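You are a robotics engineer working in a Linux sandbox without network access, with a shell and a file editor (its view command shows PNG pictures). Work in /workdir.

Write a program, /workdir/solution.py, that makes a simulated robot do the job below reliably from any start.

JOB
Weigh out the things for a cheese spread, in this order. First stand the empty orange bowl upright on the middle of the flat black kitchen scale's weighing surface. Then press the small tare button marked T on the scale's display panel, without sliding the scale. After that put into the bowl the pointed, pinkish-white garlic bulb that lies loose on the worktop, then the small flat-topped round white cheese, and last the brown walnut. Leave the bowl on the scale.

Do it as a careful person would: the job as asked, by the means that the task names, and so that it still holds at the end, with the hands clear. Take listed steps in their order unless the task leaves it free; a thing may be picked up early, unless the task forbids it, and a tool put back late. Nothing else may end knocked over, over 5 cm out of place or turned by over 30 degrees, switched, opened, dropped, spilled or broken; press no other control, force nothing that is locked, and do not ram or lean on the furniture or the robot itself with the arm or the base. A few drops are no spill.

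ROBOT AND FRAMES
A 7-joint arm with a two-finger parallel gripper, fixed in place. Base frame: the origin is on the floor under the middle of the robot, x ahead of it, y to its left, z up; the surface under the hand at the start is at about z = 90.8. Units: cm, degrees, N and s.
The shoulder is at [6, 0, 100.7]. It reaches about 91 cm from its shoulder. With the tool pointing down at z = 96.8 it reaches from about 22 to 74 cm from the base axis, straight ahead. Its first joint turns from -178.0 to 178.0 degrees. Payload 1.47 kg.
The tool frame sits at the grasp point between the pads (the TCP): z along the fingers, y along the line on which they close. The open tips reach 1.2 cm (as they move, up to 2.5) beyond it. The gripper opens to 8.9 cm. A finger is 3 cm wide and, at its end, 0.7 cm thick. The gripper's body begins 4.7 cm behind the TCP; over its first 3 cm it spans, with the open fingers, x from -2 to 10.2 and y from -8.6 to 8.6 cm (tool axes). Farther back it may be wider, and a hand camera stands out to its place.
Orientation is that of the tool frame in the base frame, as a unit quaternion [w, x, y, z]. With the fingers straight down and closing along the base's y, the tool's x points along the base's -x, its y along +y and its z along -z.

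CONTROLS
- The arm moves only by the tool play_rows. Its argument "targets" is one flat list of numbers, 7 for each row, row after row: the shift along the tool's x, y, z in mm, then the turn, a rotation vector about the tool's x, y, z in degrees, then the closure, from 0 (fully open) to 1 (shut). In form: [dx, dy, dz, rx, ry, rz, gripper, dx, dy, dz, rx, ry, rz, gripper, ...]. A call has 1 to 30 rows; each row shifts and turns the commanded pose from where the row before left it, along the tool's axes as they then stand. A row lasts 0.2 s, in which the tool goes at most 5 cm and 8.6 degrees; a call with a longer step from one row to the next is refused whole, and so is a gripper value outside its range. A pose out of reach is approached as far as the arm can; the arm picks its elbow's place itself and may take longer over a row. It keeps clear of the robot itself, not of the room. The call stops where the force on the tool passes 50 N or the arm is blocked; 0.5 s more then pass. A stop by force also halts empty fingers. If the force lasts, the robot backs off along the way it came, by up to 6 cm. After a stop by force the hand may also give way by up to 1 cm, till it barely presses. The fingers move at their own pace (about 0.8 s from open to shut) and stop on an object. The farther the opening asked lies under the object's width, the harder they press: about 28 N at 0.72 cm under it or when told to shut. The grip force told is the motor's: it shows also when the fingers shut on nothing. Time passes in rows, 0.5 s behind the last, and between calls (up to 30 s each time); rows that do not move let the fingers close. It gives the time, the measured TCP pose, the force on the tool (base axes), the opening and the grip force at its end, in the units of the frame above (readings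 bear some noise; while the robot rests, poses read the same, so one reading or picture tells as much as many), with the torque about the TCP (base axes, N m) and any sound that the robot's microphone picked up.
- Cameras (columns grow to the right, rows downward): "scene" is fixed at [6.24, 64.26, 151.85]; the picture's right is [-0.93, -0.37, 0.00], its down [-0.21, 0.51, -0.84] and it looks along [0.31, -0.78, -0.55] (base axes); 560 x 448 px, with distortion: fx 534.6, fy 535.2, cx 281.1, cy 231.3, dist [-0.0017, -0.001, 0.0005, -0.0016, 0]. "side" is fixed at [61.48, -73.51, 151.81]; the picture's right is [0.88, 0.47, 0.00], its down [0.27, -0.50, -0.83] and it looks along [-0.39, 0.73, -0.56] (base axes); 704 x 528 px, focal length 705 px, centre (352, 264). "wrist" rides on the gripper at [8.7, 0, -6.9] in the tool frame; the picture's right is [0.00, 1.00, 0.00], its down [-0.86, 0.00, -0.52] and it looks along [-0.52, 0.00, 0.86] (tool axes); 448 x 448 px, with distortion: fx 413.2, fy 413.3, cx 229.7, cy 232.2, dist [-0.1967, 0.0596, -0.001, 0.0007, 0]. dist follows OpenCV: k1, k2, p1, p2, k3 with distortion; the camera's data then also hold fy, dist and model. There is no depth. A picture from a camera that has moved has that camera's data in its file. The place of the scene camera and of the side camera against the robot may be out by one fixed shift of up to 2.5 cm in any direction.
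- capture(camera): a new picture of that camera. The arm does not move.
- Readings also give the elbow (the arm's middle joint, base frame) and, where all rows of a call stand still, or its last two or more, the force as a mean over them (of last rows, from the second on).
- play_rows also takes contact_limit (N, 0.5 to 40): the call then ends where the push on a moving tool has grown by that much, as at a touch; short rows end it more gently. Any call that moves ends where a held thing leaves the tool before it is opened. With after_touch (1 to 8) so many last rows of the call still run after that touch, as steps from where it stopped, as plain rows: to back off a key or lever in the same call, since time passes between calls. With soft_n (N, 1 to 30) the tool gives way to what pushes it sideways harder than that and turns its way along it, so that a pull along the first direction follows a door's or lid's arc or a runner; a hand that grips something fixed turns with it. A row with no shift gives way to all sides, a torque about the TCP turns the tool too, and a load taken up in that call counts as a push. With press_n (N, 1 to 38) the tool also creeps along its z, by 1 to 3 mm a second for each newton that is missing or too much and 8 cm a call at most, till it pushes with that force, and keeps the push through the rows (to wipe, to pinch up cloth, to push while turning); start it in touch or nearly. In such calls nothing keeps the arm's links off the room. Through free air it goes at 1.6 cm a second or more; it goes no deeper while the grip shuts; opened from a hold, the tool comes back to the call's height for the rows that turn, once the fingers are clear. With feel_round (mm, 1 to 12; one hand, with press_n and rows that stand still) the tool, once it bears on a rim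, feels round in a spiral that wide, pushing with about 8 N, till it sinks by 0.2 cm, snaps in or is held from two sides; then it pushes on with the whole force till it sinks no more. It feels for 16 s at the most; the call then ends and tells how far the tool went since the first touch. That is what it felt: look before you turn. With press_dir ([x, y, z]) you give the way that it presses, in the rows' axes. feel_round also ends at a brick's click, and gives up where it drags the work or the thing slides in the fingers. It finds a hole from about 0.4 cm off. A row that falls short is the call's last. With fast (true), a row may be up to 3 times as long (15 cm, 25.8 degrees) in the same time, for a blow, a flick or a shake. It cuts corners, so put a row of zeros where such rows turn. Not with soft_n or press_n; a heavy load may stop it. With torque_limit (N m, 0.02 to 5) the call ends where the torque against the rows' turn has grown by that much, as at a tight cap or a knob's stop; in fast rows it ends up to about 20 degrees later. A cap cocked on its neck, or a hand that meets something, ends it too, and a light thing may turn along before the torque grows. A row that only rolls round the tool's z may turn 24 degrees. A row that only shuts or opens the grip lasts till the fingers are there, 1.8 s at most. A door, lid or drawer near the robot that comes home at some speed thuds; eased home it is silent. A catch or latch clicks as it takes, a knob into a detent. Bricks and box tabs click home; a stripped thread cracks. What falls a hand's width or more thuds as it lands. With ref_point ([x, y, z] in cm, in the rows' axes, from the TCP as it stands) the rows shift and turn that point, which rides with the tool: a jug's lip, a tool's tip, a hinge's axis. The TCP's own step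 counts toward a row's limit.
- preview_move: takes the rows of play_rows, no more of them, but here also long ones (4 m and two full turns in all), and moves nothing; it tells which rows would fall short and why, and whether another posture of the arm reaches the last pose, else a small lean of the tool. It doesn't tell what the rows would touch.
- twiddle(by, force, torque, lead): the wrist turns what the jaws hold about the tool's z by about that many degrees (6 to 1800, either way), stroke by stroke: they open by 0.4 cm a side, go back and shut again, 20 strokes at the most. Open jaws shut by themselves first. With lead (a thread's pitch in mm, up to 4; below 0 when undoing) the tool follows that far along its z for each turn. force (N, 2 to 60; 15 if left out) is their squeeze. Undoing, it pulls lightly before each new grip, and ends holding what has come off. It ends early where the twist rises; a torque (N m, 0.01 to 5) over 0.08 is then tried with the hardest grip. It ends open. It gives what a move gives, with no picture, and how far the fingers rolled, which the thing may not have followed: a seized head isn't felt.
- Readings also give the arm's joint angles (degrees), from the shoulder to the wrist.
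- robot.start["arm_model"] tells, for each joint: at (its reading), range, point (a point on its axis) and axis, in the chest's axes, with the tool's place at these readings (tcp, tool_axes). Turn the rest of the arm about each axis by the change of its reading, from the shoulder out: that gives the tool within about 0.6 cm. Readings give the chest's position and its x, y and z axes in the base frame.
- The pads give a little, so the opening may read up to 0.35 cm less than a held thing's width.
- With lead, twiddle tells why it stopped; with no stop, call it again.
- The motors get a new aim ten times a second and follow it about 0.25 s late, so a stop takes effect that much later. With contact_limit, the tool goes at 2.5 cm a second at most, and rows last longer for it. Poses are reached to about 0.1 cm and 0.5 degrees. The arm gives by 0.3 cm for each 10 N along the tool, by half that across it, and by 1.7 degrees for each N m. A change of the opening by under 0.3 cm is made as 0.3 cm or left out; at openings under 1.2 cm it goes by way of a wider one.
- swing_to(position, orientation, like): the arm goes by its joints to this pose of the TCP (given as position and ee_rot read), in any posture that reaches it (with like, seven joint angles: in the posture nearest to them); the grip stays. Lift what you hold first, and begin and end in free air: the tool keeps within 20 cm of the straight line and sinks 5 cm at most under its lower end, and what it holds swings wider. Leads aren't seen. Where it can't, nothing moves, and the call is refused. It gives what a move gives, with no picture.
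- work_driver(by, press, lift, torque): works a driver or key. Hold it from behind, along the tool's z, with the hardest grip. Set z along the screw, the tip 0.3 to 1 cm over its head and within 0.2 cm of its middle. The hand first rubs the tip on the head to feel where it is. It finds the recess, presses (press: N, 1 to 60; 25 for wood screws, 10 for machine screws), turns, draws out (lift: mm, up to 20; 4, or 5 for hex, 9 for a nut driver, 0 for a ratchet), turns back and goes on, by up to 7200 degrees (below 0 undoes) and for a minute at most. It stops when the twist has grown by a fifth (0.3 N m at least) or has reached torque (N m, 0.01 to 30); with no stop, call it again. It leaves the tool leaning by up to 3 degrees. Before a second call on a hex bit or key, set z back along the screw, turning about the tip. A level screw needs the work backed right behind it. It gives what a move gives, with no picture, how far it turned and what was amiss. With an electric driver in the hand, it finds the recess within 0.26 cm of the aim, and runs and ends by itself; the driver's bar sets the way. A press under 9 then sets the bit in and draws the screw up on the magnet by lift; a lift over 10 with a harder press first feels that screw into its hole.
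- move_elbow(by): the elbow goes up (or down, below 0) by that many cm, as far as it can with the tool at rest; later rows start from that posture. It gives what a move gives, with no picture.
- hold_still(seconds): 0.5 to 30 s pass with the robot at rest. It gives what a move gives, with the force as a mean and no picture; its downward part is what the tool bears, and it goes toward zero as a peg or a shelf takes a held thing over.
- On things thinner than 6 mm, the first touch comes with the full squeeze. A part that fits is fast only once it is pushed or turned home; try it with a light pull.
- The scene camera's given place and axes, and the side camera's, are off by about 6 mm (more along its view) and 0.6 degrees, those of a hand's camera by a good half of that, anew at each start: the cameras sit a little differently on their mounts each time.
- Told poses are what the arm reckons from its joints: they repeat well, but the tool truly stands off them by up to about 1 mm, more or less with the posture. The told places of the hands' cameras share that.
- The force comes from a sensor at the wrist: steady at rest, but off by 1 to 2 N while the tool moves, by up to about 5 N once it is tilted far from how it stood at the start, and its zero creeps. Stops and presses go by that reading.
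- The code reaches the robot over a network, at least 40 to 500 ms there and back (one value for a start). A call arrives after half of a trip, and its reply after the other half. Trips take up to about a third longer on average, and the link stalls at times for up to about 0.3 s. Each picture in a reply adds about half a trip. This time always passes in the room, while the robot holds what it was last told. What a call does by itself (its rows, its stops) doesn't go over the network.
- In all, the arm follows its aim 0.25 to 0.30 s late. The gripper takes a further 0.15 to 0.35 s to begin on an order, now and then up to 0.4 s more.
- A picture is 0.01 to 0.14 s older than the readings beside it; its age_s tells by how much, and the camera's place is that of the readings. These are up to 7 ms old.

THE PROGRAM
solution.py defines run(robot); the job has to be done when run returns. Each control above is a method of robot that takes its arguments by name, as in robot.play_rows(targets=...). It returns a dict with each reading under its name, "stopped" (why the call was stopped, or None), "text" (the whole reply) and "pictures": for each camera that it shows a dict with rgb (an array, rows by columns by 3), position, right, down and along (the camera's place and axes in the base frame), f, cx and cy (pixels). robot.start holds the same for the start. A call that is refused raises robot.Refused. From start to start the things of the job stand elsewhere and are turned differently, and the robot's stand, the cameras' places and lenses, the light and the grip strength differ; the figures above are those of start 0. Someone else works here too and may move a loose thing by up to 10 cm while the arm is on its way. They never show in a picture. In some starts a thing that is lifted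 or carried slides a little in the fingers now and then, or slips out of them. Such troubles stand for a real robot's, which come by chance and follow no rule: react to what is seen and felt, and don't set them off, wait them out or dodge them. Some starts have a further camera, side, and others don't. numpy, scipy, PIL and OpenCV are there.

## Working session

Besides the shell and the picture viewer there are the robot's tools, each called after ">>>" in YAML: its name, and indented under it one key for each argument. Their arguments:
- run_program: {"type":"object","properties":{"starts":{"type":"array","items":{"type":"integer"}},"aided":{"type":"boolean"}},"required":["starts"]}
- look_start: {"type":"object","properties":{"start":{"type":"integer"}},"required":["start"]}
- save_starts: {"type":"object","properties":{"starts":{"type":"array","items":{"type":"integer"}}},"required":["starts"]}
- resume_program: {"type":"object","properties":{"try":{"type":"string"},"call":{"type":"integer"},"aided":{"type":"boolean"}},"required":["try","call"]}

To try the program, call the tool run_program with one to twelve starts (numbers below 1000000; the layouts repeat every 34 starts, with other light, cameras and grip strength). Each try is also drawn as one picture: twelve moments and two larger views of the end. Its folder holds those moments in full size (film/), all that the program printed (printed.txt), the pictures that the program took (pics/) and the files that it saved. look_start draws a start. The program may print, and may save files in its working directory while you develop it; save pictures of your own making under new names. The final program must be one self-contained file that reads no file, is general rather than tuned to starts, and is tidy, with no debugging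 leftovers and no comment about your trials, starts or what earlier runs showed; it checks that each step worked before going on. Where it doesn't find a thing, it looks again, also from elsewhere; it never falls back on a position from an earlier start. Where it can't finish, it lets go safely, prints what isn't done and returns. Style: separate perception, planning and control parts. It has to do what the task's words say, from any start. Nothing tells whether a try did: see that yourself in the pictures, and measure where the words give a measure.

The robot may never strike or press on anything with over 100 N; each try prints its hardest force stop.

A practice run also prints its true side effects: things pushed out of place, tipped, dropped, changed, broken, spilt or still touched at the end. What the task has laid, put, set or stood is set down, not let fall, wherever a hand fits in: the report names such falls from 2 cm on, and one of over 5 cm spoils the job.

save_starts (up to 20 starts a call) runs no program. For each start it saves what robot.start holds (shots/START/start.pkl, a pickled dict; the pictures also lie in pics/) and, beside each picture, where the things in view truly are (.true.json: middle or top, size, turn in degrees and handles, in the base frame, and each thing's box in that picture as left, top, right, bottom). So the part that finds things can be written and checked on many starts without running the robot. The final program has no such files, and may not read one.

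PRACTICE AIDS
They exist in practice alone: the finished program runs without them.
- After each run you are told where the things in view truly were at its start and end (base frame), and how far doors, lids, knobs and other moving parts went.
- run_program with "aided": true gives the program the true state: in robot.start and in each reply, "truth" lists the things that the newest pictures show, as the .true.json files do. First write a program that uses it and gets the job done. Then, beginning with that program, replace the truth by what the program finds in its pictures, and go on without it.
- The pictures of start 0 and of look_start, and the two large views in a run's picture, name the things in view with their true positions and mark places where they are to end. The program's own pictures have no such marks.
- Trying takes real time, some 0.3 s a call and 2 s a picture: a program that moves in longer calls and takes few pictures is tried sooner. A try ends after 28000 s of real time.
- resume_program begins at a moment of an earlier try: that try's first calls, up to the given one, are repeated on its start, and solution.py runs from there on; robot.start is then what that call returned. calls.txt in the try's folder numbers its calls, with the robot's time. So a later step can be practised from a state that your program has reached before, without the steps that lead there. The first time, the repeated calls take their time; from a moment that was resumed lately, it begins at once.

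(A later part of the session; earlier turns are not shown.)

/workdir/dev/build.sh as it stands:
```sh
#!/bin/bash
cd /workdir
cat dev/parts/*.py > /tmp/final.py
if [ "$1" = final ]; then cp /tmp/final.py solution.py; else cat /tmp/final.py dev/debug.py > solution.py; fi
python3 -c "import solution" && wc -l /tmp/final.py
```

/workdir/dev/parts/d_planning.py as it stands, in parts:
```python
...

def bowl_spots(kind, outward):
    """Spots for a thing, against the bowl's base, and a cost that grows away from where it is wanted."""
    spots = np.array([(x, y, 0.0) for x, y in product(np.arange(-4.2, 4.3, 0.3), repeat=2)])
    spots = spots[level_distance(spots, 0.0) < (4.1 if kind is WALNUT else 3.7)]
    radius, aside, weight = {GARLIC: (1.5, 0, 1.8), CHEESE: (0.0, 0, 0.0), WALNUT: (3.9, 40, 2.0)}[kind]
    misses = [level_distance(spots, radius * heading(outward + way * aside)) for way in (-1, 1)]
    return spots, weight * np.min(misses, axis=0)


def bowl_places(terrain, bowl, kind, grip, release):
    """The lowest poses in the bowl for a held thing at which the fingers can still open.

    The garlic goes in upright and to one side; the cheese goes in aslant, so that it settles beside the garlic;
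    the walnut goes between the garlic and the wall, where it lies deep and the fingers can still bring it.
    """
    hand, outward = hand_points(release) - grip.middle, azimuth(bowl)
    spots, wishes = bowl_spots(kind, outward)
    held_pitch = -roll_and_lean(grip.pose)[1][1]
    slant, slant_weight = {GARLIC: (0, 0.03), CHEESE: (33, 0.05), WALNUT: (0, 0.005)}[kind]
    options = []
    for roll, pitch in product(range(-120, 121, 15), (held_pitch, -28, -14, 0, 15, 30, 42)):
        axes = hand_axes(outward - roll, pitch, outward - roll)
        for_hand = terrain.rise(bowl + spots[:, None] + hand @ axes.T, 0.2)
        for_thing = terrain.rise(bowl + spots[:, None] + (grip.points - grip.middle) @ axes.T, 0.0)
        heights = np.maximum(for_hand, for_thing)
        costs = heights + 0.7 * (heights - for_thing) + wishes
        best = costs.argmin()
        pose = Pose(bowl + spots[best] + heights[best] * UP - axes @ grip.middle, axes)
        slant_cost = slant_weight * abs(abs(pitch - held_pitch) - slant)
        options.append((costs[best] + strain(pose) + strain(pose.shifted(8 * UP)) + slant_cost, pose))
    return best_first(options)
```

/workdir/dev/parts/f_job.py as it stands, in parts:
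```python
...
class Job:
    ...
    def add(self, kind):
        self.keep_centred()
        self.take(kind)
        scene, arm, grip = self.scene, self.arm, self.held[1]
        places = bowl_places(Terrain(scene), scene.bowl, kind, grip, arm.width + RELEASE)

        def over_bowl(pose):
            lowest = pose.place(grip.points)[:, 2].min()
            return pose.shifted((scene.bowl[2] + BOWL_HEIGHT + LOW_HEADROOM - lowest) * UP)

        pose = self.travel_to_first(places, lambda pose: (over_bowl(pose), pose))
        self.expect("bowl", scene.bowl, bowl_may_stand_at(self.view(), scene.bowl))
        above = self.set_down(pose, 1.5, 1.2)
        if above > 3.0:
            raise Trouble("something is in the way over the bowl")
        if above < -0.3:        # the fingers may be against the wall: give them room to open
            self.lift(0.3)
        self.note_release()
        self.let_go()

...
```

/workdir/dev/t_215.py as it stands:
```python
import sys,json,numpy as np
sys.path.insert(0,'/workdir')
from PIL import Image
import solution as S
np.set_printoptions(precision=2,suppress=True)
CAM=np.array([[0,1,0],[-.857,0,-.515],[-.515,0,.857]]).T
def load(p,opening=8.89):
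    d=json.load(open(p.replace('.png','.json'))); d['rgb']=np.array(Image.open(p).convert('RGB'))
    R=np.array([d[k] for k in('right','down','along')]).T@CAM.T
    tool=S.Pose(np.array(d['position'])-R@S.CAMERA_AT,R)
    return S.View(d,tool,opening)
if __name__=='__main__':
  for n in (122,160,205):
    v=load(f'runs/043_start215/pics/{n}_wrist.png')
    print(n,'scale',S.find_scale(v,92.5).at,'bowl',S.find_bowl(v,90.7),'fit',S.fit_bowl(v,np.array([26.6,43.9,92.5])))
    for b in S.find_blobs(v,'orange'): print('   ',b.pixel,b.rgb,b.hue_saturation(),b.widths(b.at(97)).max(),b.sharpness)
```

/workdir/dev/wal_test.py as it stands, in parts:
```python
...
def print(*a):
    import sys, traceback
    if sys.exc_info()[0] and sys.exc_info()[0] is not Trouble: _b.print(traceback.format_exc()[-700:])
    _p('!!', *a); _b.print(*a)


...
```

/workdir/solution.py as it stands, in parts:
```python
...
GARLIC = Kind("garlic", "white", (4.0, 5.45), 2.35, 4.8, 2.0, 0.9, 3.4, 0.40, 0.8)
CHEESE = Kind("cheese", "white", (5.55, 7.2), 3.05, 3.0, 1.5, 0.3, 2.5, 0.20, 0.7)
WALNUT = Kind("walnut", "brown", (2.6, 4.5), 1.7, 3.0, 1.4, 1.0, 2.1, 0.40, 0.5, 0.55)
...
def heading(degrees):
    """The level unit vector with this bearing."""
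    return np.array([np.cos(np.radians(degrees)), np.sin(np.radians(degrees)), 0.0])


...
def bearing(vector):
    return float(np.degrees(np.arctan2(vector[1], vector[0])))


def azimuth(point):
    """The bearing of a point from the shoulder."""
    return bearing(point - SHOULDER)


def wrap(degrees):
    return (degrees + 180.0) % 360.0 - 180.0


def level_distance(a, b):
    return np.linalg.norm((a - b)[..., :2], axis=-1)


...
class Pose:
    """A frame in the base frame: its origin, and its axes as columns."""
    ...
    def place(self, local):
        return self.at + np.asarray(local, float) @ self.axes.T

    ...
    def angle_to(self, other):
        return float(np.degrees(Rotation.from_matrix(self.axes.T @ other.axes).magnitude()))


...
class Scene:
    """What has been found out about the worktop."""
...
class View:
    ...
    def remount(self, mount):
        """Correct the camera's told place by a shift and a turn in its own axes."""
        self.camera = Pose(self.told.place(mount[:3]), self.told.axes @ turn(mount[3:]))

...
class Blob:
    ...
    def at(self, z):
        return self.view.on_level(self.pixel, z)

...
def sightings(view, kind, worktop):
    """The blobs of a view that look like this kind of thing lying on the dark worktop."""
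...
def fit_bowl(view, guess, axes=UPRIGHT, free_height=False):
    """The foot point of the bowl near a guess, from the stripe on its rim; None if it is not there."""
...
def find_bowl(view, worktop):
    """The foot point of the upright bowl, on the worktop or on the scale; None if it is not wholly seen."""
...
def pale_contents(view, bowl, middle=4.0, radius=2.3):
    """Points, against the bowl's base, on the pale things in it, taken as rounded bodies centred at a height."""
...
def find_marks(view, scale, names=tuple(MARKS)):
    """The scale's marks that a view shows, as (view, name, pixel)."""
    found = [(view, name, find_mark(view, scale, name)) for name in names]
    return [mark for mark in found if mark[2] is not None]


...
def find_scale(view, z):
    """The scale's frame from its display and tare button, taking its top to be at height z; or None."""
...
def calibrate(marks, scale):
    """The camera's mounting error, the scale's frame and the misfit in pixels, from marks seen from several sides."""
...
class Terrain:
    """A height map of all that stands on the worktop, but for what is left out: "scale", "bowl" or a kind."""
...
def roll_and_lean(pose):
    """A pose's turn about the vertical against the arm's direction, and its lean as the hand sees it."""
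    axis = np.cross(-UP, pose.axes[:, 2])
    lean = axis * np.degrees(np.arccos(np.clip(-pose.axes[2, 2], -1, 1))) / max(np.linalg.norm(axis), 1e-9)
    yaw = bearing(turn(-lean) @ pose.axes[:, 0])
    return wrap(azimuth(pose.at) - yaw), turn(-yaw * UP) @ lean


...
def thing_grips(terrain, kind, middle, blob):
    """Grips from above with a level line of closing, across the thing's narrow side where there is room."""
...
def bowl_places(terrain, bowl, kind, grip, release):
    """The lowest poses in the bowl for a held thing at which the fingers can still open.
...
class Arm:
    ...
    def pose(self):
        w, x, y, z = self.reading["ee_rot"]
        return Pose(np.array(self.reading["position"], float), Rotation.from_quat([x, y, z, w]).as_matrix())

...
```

View /tmp/chk.png

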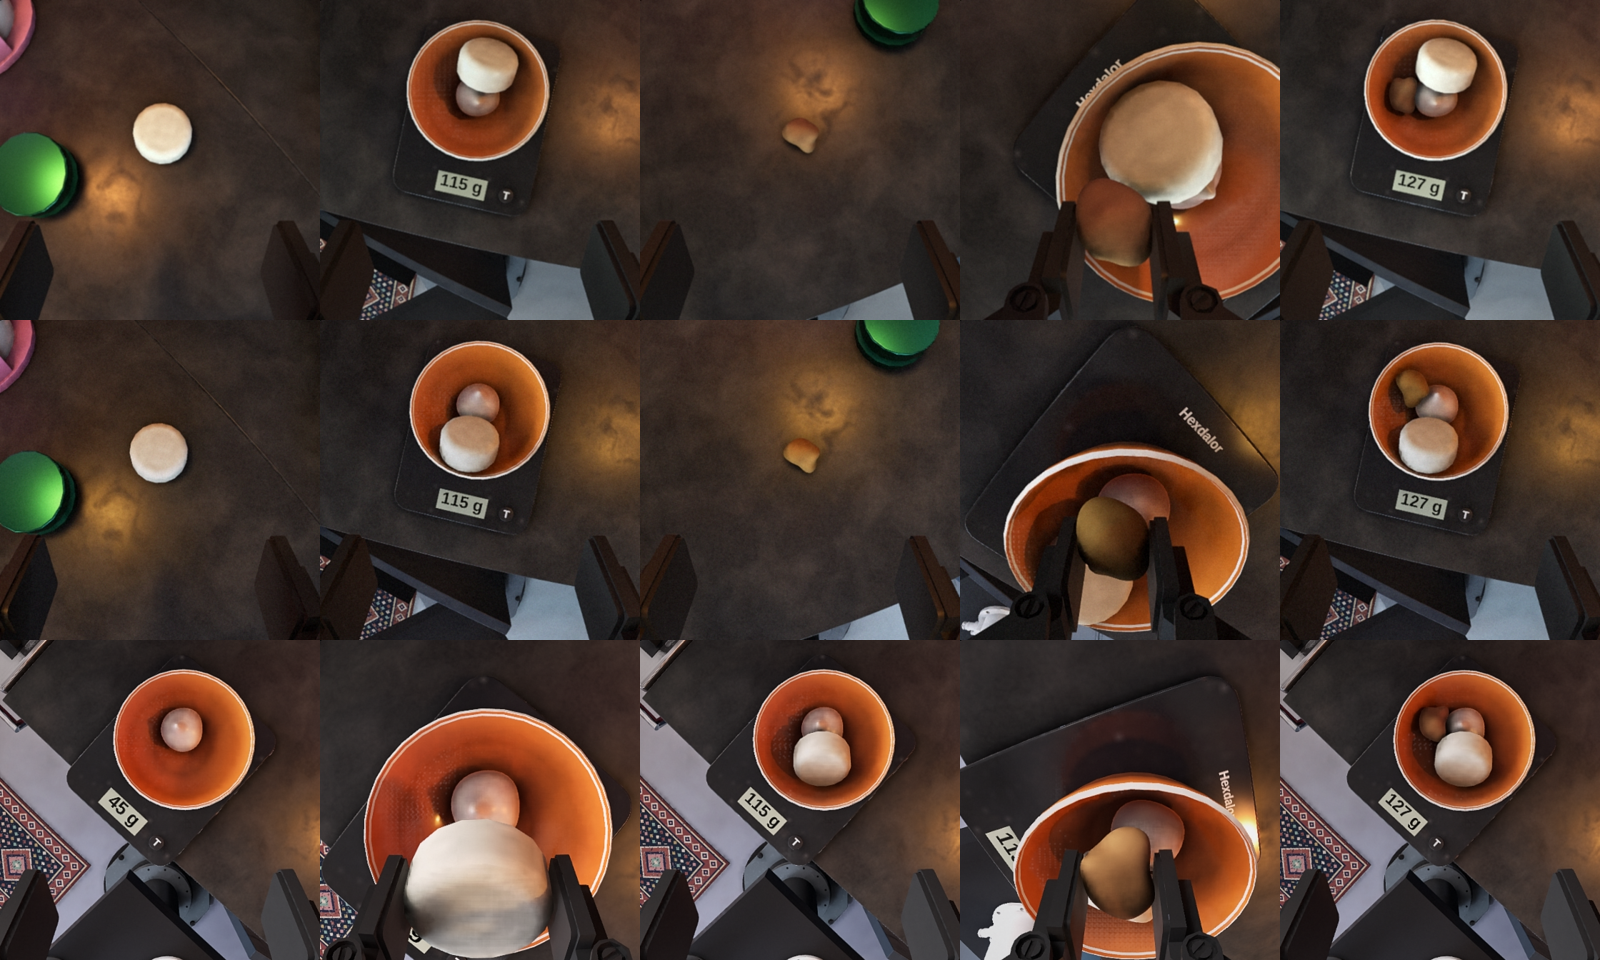

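```bash
cd /workdir && cat > dev/t_235.py <<'E'
import sys,glob,os,numpy as np
sys.path.insert(0,'/workdir'); sys.path.insert(0,'/workdir/dev')
import solution as S
from t_215 import load,CAM
np.set_printoptions(precision=2,suppress=True,linewidth=200)
def tool(v):
    R=v.camera.axes@CAM.T; return S.Pose(v.camera.at-R@S.CAMERA_AT,R)
def setup(run):
    pics=sorted(glob.glob(run+'/pics/*_wrist.png'),key=lambda p:int(os.path.basename(p).split('_')[0]))[28:]
    V=[load(p) for p in pics]
    last=V[-1]; foot=S.find_bowl(last,91); z=foot[2]
    z=(last.camera.at+33*tool(last).axes@S.CAMERA_AIM)[2]-2 if abs((last.camera.at+33*tool(last).axes@S.CAMERA_AIM)[2]-2-z)<1.2 else z
    scale=S.find_scale(last,z); foot=S.fit_bowl(last,np.r_[foot[:2],z])
    over=[i for i,v in enumerate(V) if S.level_distance(tool(v).at,foot)<6 and tool(v).at[2]<z+15][-3:]
    return V,over,scale,foot
def grip_of(V,i,kind,scene):
    for v in V[i-3:i-8:-1]:
        t=v.camera.at+30*tool(v).axes@S.CAMERA_AIM
        b=sorted(S.sightings(v,kind,scene.worktop),key=lambda b:S.level_distance(b.at(scene.worktop+kind.middle),t))
        if b: break
    b=b[0]; m=b.at(scene.worktop+kind.middle)
    g=S.thing_grips(S.Terrain(S.Scene(scene.worktop,scene.scale)),kind,m,b)
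    return min(g,key=lambda g:g.pose.angle_to(tool(V[i-1])))
def state(run,kind):
    V,over,scale,foot=setup(run)
    k={S.CHEESE:1,S.WALNUT:2}[kind]
    sc=S.Scene(scale.at[2]-S.SCALE_HEIGHT,scale,foot,S.pale_contents(V[over[k-1]+1],foot))
    rel=None
    if kind is S.WALNUT:
        rel=tool(V[over[1]]).place(grip_of(V,over[1],S.CHEESE,sc).middle)-foot
        sc.contents[S.level_distance(sc.contents,rel)<4,2]+=1.6
    g=grip_of(V,over[k],kind,sc)
    return sc,g,tool(V[over[k]]),rel
def desc(p,g,sc):
    m=p.place(g.middle)-sc.bowl; r,l=S.roll_and_lean(p)
    return 'r %.1f at %4.0f z %.1f roll %4.0f pitch %3.0f'%(np.hypot(*m[:2]),S.wrap(S.bearing(m)-S.azimuth(sc.bowl)),m[2],r,-l[1])
if __name__=='__main__':
  orig=S.bowl_spots
  for run in sys.argv[1:]:
    sc,g,used,_=state(run,S.CHEESE)
    print(run,'cheese held',-S.roll_and_lean(g.pose)[1][1].round(),'used',desc(used,g,sc))
    for p in S.bowl_places(S.Terrain(sc),sc.bowl,S.CHEESE,g,5.9+S.RELEASE)[:5]: print('     ',desc(p,g,sc))
    sc,g,used,rel=state(run,S.WALNUT)
    print('  walnut used',desc(used,g,sc))
    for a in (40,70,100,120,140,170):
        def spots(kind,outward):
            s,_=orig(kind,outward); return s,2*np.min([S.level_distance(s,3.9*S.heading(outward+w*a)) for w in(-1,1)],axis=0)
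        S.bowl_spots=spots
        print('   wish',a,desc(S.bowl_places(S.Terrain(sc),sc.bowl,S.WALNUT,g,2.9+S.RELEASE)[0],g,sc))
    S.bowl_spots=orig
E
python dev/t_235.py runs/046_start235 runs/042_start201 runs/045_start225 runs/047_start242
```

```text
runs/046_start235 cheese held 36.0 used r 3.0 at  -20 z 10.5 roll   -1 pitch  15
      r 3.0 at    5 z 7.1 roll    0 pitch  15
      r 2.8 at  -42 z 6.9 roll   43 pitch  15
      r 2.8 at  -29 z 7.0 roll   28 pitch  15
      r 2.7 at  -34 z 7.1 roll   13 pitch  15
      r 3.0 at   24 z 7.1 roll  -14 pitch  15
  walnut used r 3.9 at   31 z 9.6 roll   63 pitch  15
   wish 40 r 3.9 at   38 z 8.7 roll   63 pitch  15
   wish 70 r 3.8 at   68 z 7.3 roll   93 pitch -28
   wish 100 r 4.1 at  102 z 6.5 roll -101 pitch -14
   wish 120 r 3.8 at -122 z 7.0 roll  -63 pitch -28
   wish 140 r 2.8 at  138 z 6.7 roll   48 pitch  -0
   wish 170 r 2.8 at  177 z 6.6 roll    0 pitch  -0
runs/042_start201 cheese held 36.0 used r 3.1 at  170 z 11.0 roll   16 pitch  -1
      r 3.4 at -177 z 7.0 roll   -0 pitch  -0
      r 3.4 at  164 z 6.9 roll   16 pitch  -0
      r 3.4 at -166 z 7.0 roll  -16 pitch  -0
      r 3.2 at  160 z 7.2 roll   31 pitch  -0
      r 3.3 at -146 z 7.2 roll  -32 pitch  -0
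  walnut used r 3.7 at   30 z 9.4 roll  -28 pitch  -1
   wish 40 r 3.6 at   39 z 6.9 roll  -28 pitch  -0
   wish 70 r 4.0 at  -74 z 6.2 roll   71 pitch -14
   wish 100 r 3.4 at -106 z 7.0 roll  -93 pitch -28
   wish 120 r 3.9 at -118 z 7.3 roll  -79 pitch -28
   wish 140 r 4.0 at -138 z 8.3 roll  -79 pitch  -0
   wish 170 r 3.8 at -169 z 9.2 roll   -1 pitch  -0
runs/045_start225 cheese held -0.0 used r 1.5 at  176 z 10.8 roll    0 pitch  30
      r 1.9 at  175 z 6.4 roll    0 pitch  30
      r 1.9 at -172 z 6.5 roll  -16 pitch  30
      r 2.0 at  163 z 6.5 roll   16 pitch  30
      r 2.2 at -150 z 6.4 roll  -32 pitch  30
      r 1.9 at  155 z 6.6 roll   32 pitch  30
  walnut used r 4.3 at   34 z 9.6 roll  -27 pitch  -1
   wish 40 r 3.9 at  -39 z 7.9 roll   42 pitch -14
   wish 70 r 3.8 at  -72 z 7.6 roll  -94 pitch -28
   wish 100 r 3.9 at -101 z 7.8 roll   70 pitch -28
   wish 120 r 4.0 at -121 z 8.5 roll  -81 pitch  -0
   wish 140 r 3.9 at  141 z 8.9 roll    4 pitch  15
   wish 170 r 3.9 at  169 z 9.0 roll    1 pitch  -0
runs/047_start242 cheese held 24.0 used r 2.5 at  175 z 10.7 roll    0 pitch -14
      r 3.1 at -175 z 6.7 roll   -0 pitch -14
      r 3.1 at -152 z 6.6 roll  -31 pitch -14
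      r 3.1 at  168 z 6.8 roll   16 pitch -14
      r 3.0 at -169 z 6.8 roll  -15 pitch -14
      r 2.1 at  -73 z 6.6 roll   72 pitch -14
  walnut used r 4.5 at   37 z 9.5 roll  -27 pitch  -1
   wish 40 r 3.9 at   39 z 7.1 roll  -28 pitch  -0
   wish 70 r 3.9 at  -69 z 6.6 roll   56 pitch -14
   wish 100 r 3.8 at -102 z 7.3 roll  -94 pitch -28
   wish 120 r 3.8 at -118 z 7.8 roll   86 pitch -28
   wish 140 r 3.9 at  139 z 9.0 roll    3 pitch  -0
   wish 170 r 4.0 at  170 z 9.3 roll    1 pitch  -0
```

```bash
cd /workdir && python - <<'E'
def rep(f,a,b):
    s=open(f).read(); assert s.count(a)==1,(f,a,s.count(a)); open(f,'w').write(s.replace(a,b))
f='dev/parts/d_planning.py'
rep(f,'''def bowl_spots(kind, outward):''','''def bowl_spots(kind, outward, contents):''')
rep(f,'''    radius, aside, weight = {GARLIC: (1.5, 0, 1.8), CHEESE: (0.0, 0, 0.0), WALNUT: (3.9, 40, 2.0)}[kind]
    misses = [level_distance(spots, radius * heading(outward + way * aside)) for way in (-1, 1)]
    return spots, weight * np.min(misses, axis=0)
''','''    if kind is GARLIC:
        return spots, 1.8 * level_distance(spots, 1.5 * heading(outward))
    if kind is CHEESE:
        return spots, 0.6 * np.maximum(spots @ heading(outward), 0)
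    far_side_full = len(contents) > 0 and contents.mean(0) @ heading(outward) > 1.0
    side = outward + 180 if far_side_full else outward
    return spots, 2.0 * np.min([level_distance(spots, 3.9 * heading(side + aside)) for aside in (-40, 40)], axis=0)
''')
rep(f,'''def bowl_places(terrain, bowl, kind, grip, release):''','''def bowl_places(terrain, bowl, contents, kind, grip, release):''')
rep(f,'''    The garlic goes in upright and to one side; the cheese goes in aslant, so that it settles beside the garlic;
    the walnut goes between the garlic and the wall, where it lies deep and the fingers can still bring it.
''','''    The garlic goes in upright and to the far side; the cheese goes in aslant, so that it settles before the garlic;
    the walnut goes between the garlic and the wall, away from the cheese, where the fingers can bring it deepest.
''')
rep(f,'''bowl_spots(kind, outward)
    held''','''bowl_spots(kind, outward, contents)
    held''')
rep('dev/parts/f_job.py','bowl_places(Terrain(scene), scene.bowl, kind,','bowl_places(Terrain(scene), scene.bowl, scene.contents, kind,')
E
dev/build.sh final && awk 'length>120' solution.py | wc -l && cat > dev/t_235b.py <<'E'
import sys,glob,numpy as np
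sys.path.insert(0,'/workdir'); sys.path.insert(0,'/workdir/dev')
import cv2; cv2.setNumThreads(1)
import solution as S, final_v8 as O
from t_235 import state,desc
from multiprocessing import Pool
def one(run):
    out=run[5:]
    try:
        for kind,ok,w in ((S.CHEESE,O.CHEESE,5.9),(S.WALNUT,O.WALNUT,2.9)):
            sc,g,used,_=state(run,kind)
            a=desc(O.bowl_places(S.Terrain(sc),sc.bowl,ok,g,w+.8)[0],g,sc)
            b=desc(S.bowl_places(S.Terrain(sc),sc.bowl,sc.contents,kind,g,w+.8)[0],g,sc)
            out+=' | %5.1f %s'%(sc.contents.mean(0)@S.heading(S.azimuth(sc.bowl)),a[:19] if a==b else 'CHANGED '+a+' -> '+b)
    except Exception as e: out+=' ERR '+repr(e)[:60]
    return out
with Pool(2) as P: print('\n'.join(P.map(one,sorted(glob.glob('runs/04[567]_*')))))
E
time OMP_NUM_THREADS=1 python dev/t_235b.py
```

```text
1560 /tmp/final.py
0
045_start216 |   1.0 r 2.0 at -178 z 6.6 |  -1.1 r 3.8 at  -43 z 7.1
045_start217 |   0.9 r 2.0 at -178 z 6.7 |  -0.7 r 3.8 at   37 z 7.0
045_start218 ERR TypeError("unsupported operand type(s) for -: 'float' and 'N
045_start219 |   1.6 r 2.1 at -179 z 6.3 |  -0.3 r 3.8 at   40 z 7.8
045_start220 |   0.8 r 2.2 at -177 z 6.7 |  -1.1 r 4.1 at   36 z 7.0
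045_start221 |   1.0 r 2.0 at  175 z 6.7 |  -0.8 r 3.8 at   40 z 6.6
045_start222 |   1.3 r 2.2 at  180 z 6.4 |  -0.8 r 3.9 at   38 z 7.4
045_start223 |   0.9 r 1.9 at -178 z 6.8 |  -0.7 r 3.9 at   41 z 6.6
045_start224 |   1.5 r 2.1 at -166 z 6.3 |  -0.8 r 3.9 at   38 z 7.1
045_start225 |   1.4 r 1.9 at  175 z 6.4 |  -0.6 r 3.9 at  -39 z 7.9
045_start226 |   1.1 r 1.9 at  172 z 6.5 |  -0.8 r 3.9 at   40 z 7.6
045_start227 |   1.4 r 2.1 at -168 z 6.4 |  -0.8 r 3.5 at  -38 z 8.1
046_start228 |   1.5 r 2.0 at  178 z 6.3 |  -0.6 r 3.8 at   43 z 7.7
046_start229 |   1.5 r 1.8 at  179 z 6.5 |  -0.5 r 4.0 at  -40 z 7.5
046_start230 |   0.9 r 2.0 at  172 z 6.8 |  -0.8 r 3.9 at  -39 z 7.2
046_start231 |   1.8 r 1.8 at -172 z 6.4 |  -0.3 r 3.8 at  -40 z 8.1
046_start232 |   1.7 r 1.9 at -178 z 6.3 |  -0.6 r 3.7 at   39 z 7.8
046_start233 |   1.3 r 1.9 at -178 z 6.5 |  -0.7 r 3.9 at  -37 z 6.4
046_start234 ERR TypeError("unsupported operand type(s) for -: 'float' and 'N
046_start235 |   0.3 CHANGED r 3.0 at    5 z 7.1 roll    0 pitch  15 -> r 3.7 at  174 z 7.5 roll    0 pitch  -0 |   2.3 CHANGED r 3.9 at   38 z 8.7 roll   63 pitch  15 -> r 2.8 at  138 z 6.7 roll   48 pitch  -0
046_start236 |   1.4 r 1.9 at -175 z 6.5 |  -0.5 r 4.0 at  -40 z 7.6
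046_start237 |   1.9 r 1.8 at -178 z 6.3 |  -0.3 r 4.0 at  -37 z 7.9
046_start238 ERR TypeError("unsupported operand type(s) for -: 'float' and 'N
047_start239 |   1.7 r 1.7 at  177 z 6.4 |  -0.5 r 3.8 at  -44 z 6.8
047_start240 |   1.4 r 2.2 at  162 z 6.4 |  -0.5 r 3.9 at  -42 z 7.6
047_start241 |   1.2 r 2.1 at -177 z 6.5 |  -0.7 r 3.9 at   44 z 7.7
047_start242 |   1.5 r 3.1 at -175 z 6.7 |  -1.5 r 3.9 at   39 z 7.1
047_start243 |   1.2 r 2.2 at  176 z 6.5 |  -0.5 r 4.0 at   43 z 7.5
047_start244 |   1.1 r 2.0 at  177 z 6.6 |  -0.8 r 3.7 at   37 z 7.5
047_start245 |   1.3 r 1.8 at -167 z 6.5 |  -0.7 r 4.0 at  -38 z 6.8
047_start246 |   1.5 r 2.1 at -164 z 6.3 |  -0.8 r 3.7 at   39 z 7.4
047_start247 |   1.5 r 1.9 at -179 z 6.4 |  -0.5 r 3.9 at   40 z 7.2
047_start248 |   1.2 r 2.2 at  164 z 6.4 |  -0.7 r 3.9 at  -39 z 7.6
047_start249 |   1.3 r 2.0 at  179 z 6.4 |  -0.7 r 4.0 at   38 z 6.8
real	3m52.785s
user	6m35.391s
sys	0m26.:00s
```

```bash
cd /workdir && cp solution.py dev/final_v9.py && python - <<'E'
import sys,glob,os,numpy as np
sys.path.insert(0,'dev')
import solution as S
from t_235 import load,tool
for run,z in (('045_start218',92.3),('046_start234',93.6),('046_start238',92.6)):
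    p=sorted(glob.glob(f'runs/{run}/pics/*_wrist.png'),key=lambda p:int(os.path.basename(p).split('_')[0]))[-1]
    v=load(p); f=S.find_bowl(v,91)
    print(run,'free fit',f,'script z',(v.camera.at+33*tool(v).axes@S.CAMERA_AIM)[2]-2,'true z',z)
    print('   ',[(dz,S.fit_bowl(v,np.r_[f[:2],f[2]+dz]) is not None) for dz in (-1.2,-.9,-.6,-.3,0,.3,.6,.9,1.2)])
E
```

```text
045_start218 free fit [19.55 46.3  93.05] script z 92.13038658155185 true z 92.3
    [(-1.2, False), (-0.9, False), (-0.6, True), (-0.3, True), (0, True), (0.3, True), (0.6, True), (0.9, False), (1.2, False)]
046_start234 free fit [ 6.48 47.29 94.55] script z 93.71101833142993 true z 93.6
    [(-1.2, False), (-0.9, False), (-0.6, True), (-0.3, True), (0, True), (0.3, True), (0.6, True), (0.9, False), (1.2, False)]
046_start238 free fit [39.98 24.04 91.95] script z 92.75488003728006 true z 92.6
    [(-1.2, False), (-0.9, False), (-0.6, True), (-0.3, True), (0, True), (0.3, True), (0.6, True), (0.9, False), (1.2, False)]
```

>>> run_program:
  starts: [235,269,303,337]

```text
start 235: the program ran to its end; ended at 318 s after 213 calls; force stops 0; side effects: none; picture: runs/048_start235/film.png
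truly, at the start (base frame, cm): cereal bowl middle [42.4, 22.4, 93.9], turned 18.0 degrees; kitchen scale pan top [33.0, 46.7, 92.2], turned -43.0 degrees; kitchen scale tare button middle [29.9, 35.3, 92.3], slid to -0.0 (shut 0.0, open 0.2); garlic middle [75.0, 1.8, 92.7], turned 157.0 degrees; goat cheese middle [81.5, 9.9, 91.9], turned -8.0 degrees; walnut middle [59.2, 24.8, 91.5], turned 92.0 degrees
truly, at the end (base frame, cm): cereal bowl middle [32.8, 46.6, 95.7], turned 32.0 degrees; kitchen scale pan top [33.0, 46.7, 92.2], turned -43.0 degrees; kitchen scale tare button middle [29.9, 35.3, 92.3], slid to -0.0 (shut 0.0, open 0.2); garlic middle [33.5, 48.0, 96.1], turned -164.0 degrees; goat cheese middle [31.2, 44.2, 96.9], turned 1.0 degrees; walnut middle [31.8, 50.4, 97.6], turned 105.0 degrees; kitchen scale middle [31.7, 45.4, 91.3], turned -43.0 degrees; garlic jar lid middle [56.4, 62.0, 106.0], turned -133.0 degrees; garlic jar middle [56.4, 62.0, 97.4], turned -133.0 degrees; garlic middle [53.7, 64.2, 93.0], turned 74.0 degrees
truly, parts that move: kitchen scale tare button slides from 0 (shut) to 2 (open) mm: -0 at the start, -0 to 2 on the way, -0 at the end; air fryer timer dial turns from 0 (shut) to 270 (open) degrees: 0 at the start, 0 to 0 on the way, 0 at the end; air fryer drawer slides from 0 (shut) to 210 (open) mm: 0 at the start, 0 to 0 on the way, 0 at the end; air fryer heat dial turns from 0 (shut) to 240 (open) degrees: 0 at the start, 0 to 0 on the way, 0 at the end
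Done: the bowl stands on the tared scale with the garlic, the cheese and the walnut in it.

start 269: the program ran to its end; ended at 369 s after 211 calls; force stops 0; side effects: none; picture: runs/048_start269/film.png
truly, at the start (base frame, cm): cereal bowl middle [42.4, 22.4, 93.9], turned 18.0 degrees; kitchen scale pan top [33.0, 46.7, 92.2], turned -43.0 degrees; kitchen scale tare button middle [29.9, 35.3, 92.3], slid to -0.0 (shut 0.0, open 0.2); garlic middle [75.0, 1.8, 92.7], turned 157.0 degrees; goat cheese middle [81.5, 9.9, 91.9], turned -8.0 degrees; walnut middle [59.2, 24.8, 91.5], turned 92.0 degrees
truly, at the end (base frame, cm): cereal bowl middle [32.8, 46.6, 95.7], turned 32.0 degrees; kitchen scale pan top [33.0, 46.7, 92.2], turned -43.0 degrees; kitchen scale tare button middle [29.9, 35.3, 92.3], slid to -0.0 (shut 0.0, open 0.2); garlic middle [33.6, 47.6, 96.0], turned -142.0 degrees; goat cheese middle [30.9, 43.5, 97.4], turned 1.0 degrees; walnut middle [32.1, 50.7, 97.2], turned 109.0 degrees; kitchen scale middle [31.7, 45.4, 91.3], turned -43.0 degrees; garlic jar lid middle [56.4, 62.0, 106.0], turned -133.0 degrees; garlic jar middle [56.4, 62.0, 97.4], turned -133.0 degrees; garlic middle [53.7, 64.2, 93.0], turned 74.0 degrees
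truly, parts that move: kitchen scale tare button slides from 0 (shut) to 2 (open) mm: -0 at the start, -0 to 2 on the way, -0 at the end; air fryer drawer slides from 0 (shut) to 210 (open) mm: 0 at the start, 0 to 0 on the way, 0 at the end
Done: the bowl stands on the tared scale with the garlic, the cheese and the walnut in it.

start 303: the program ran to its end; ended at 356 s after 230 calls; force stops 0; side effects: none; picture: runs/048_start303/film.png
truly, at the start (base frame, cm): cereal bowl middle [42.4, 22.4, 93.9], turned 18.0 degrees; kitchen scale pan top [33.0, 46.7, 92.2], turned -43.0 degrees; kitchen scale tare button middle [29.9, 35.3, 92.3], slid to -0.0 (shut 0.0, open 0.2); garlic middle [75.0, 1.8, 92.7], turned 157.0 degrees; goat cheese middle [81.5, 9.9, 91.9], turned -8.0 degrees; walnut middle [59.2, 24.8, 91.5], turned 92.0 degrees; kitchen scale middle [31.7, 45.4, 91.3], turned -43.0 degrees; garlic jar lid middle [56.4, 62.0, 106.0], turned -133.0 degrees; garlic jar middle [56.4, 62.0, 97.4], turned -133.0 degrees
truly, at the end (base frame, cm): cereal bowl middle [33.1, 46.4, 95.7], turned 34.0 degrees; kitchen scale pan top [33.0, 46.7, 92.2], turned -43.0 degrees; kitchen scale tare button middle [29.9, 35.3, 92.3], slid to -0.0 (shut 0.0, open 0.2); garlic middle [33.6, 47.9, 96.2], turned -158.0 degrees; goat cheese middle [32.2, 43.3, 96.8], turned 22.0 degrees; walnut middle [32.4, 50.5, 97.9], turned 108.0 degrees; kitchen scale middle [31.7, 45.4, 91.3], turned -43.0 degrees; garlic jar lid middle [56.4, 62.0, 106.0], turned -133.0 degrees; garlic jar middle [56.4, 62.0, 97.4], turned -133.0 degrees; garlic middle [53.7, 64.2, 93.0], turned 74.0 degrees
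truly, parts that move: kitchen scale tare button slides from 0 (shut) to 2 (open) mm: -0 at the start, -0 to 2 on the way, -0 at the end; air fryer drawer slides from 0 (shut) to 210 (open) mm: 0 at the start, 0 to 0 on the way, 0 at the end
Trying to stand the bowl on the middle of the scale: the bowl does not seem to be where it was.
Done: the bowl stands on the tared scale with the garlic, the cheese and the walnut in it.

start 337: the program ran to its end; ended at 328 s after 214 calls; force stops 0; side effects: none; picture: runs/048_start337/film.png
truly, at the start (base frame, cm): cereal bowl middle [42.4, 22.4, 93.9], turned 18.0 degrees; kitchen scale pan top [33.0, 46.7, 92.2], turned -43.0 degrees; kitchen scale tare button middle [29.9, 35.3, 92.3], slid to -0.0 (shut 0.0, open 0.2); garlic middle [75.0, 1.8, 92.7], turned 157.0 degrees; goat cheese middle [81.5, 9.9, 91.9], turned -8.0 degrees; walnut middle [59.2, 24.8, 91.5], turned 92.0 degrees
truly, at the end (base frame, cm): cereal bowl middle [32.8, 46.5, 95.7], turned 31.0 degrees; kitchen scale pan top [33.0, 46.7, 92.2], turned -43.0 degrees; kitchen scale tare button middle [29.9, 35.3, 92.3], slid to -0.0 (shut 0.0, open 0.2); garlic middle [33.9, 47.6, 96.1], turned -171.0 degrees; goat cheese middle [30.9, 44.0, 97.0], turned 3.0 degrees; walnut middle [36.6, 47.2, 97.4], turned 11.0 degrees; kitchen scale middle [31.7, 45.4, 91.3], turned -43.0 degrees; garlic jar lid middle [56.4, 62.0, 106.0], turned -133.0 degrees; garlic jar middle [56.4, 62.0, 97.4], turned -133.0 degrees; garlic middle [53.7, 64.2, 93.0], turned 74.0 degrees
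truly, parts that move: kitchen scale tare button slides from 0 (shut) to 2 (open) mm: -0 at the start, -0 to 2 on the way, -0 at the end; air fryer timer dial turns from 0 (shut) to 270 (open) degrees: 0 at the start, 0 to 0 on the way, 0 at the end; air fryer drawer slides from 0 (shut) to 210 (open) mm: 0 at the start, 0 to 0 on the way, 0 at the end; air fryer heat dial turns from 0 (shut) to 240 (open) degrees: 0 at the start, 0 to 0 on the way, 0 at the end
Done: the bowl stands on the tared scale with the garlic, the cheese and the walnut in it.
```

```bash
cd /workdir && cat > dev/t_dz.py <<'E'
import sys,glob,os,numpy as np
sys.path.insert(0,'/workdir'); sys.path.insert(0,'/workdir/dev')
import cv2; cv2.setNumThreads(1)
import solution as S
from t_215 import load
from multiprocessing import Pool
def one(run):
    pics=sorted(glob.glob(run+'/pics/*_wrist.png'),key=lambda p:int(os.path.basename(p).split('_')[0]))[1:]
    found=[(v,S.find_scale(v,92.8)) for v in map(load,pics[:25])]
    marks=[m for v,s in found if s for m in S.find_marks(v,s)]
    mount,scale,mis=S.calibrate(marks,[s for v,s in found if s][0])
    out=[]
    for p,base in ((pics[25],scale.at[2]-1.8),(pics[-1],scale.at[2])):
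        v=load(p); v.remount(mount); f=S.find_bowl(v,scale.at[2]-1.8); out.append(np.nan if f is None else f[2]-base)
    return out+[len(marks),mis]
with Pool(2) as P: a=np.array(P.map(one,sorted(glob.glob('runs/04[1-8]_*'))))
np.set_printoptions(precision=2,suppress=True)
print(len(a),np.isnan(a).sum(0)); print(np.nanpercentile(a,(0,5,50,95,100),axis=0))
E
time OMP_NUM_THREADS=1 python dev/t_dz.py
```

```text
73 [0 0 0 0]
[[ 0.05  0.01 14.    0.22]
 [ 0.1   0.06 15.    0.26]
 [ 0.2   0.14 20.    0.3 ]
 [ 0.29  0.21 25.    0.41]
 [ 0.32  0.28 25.    0.44]]
real	0m34.631s
user	0m57.013s
sys	0m4.878s
```

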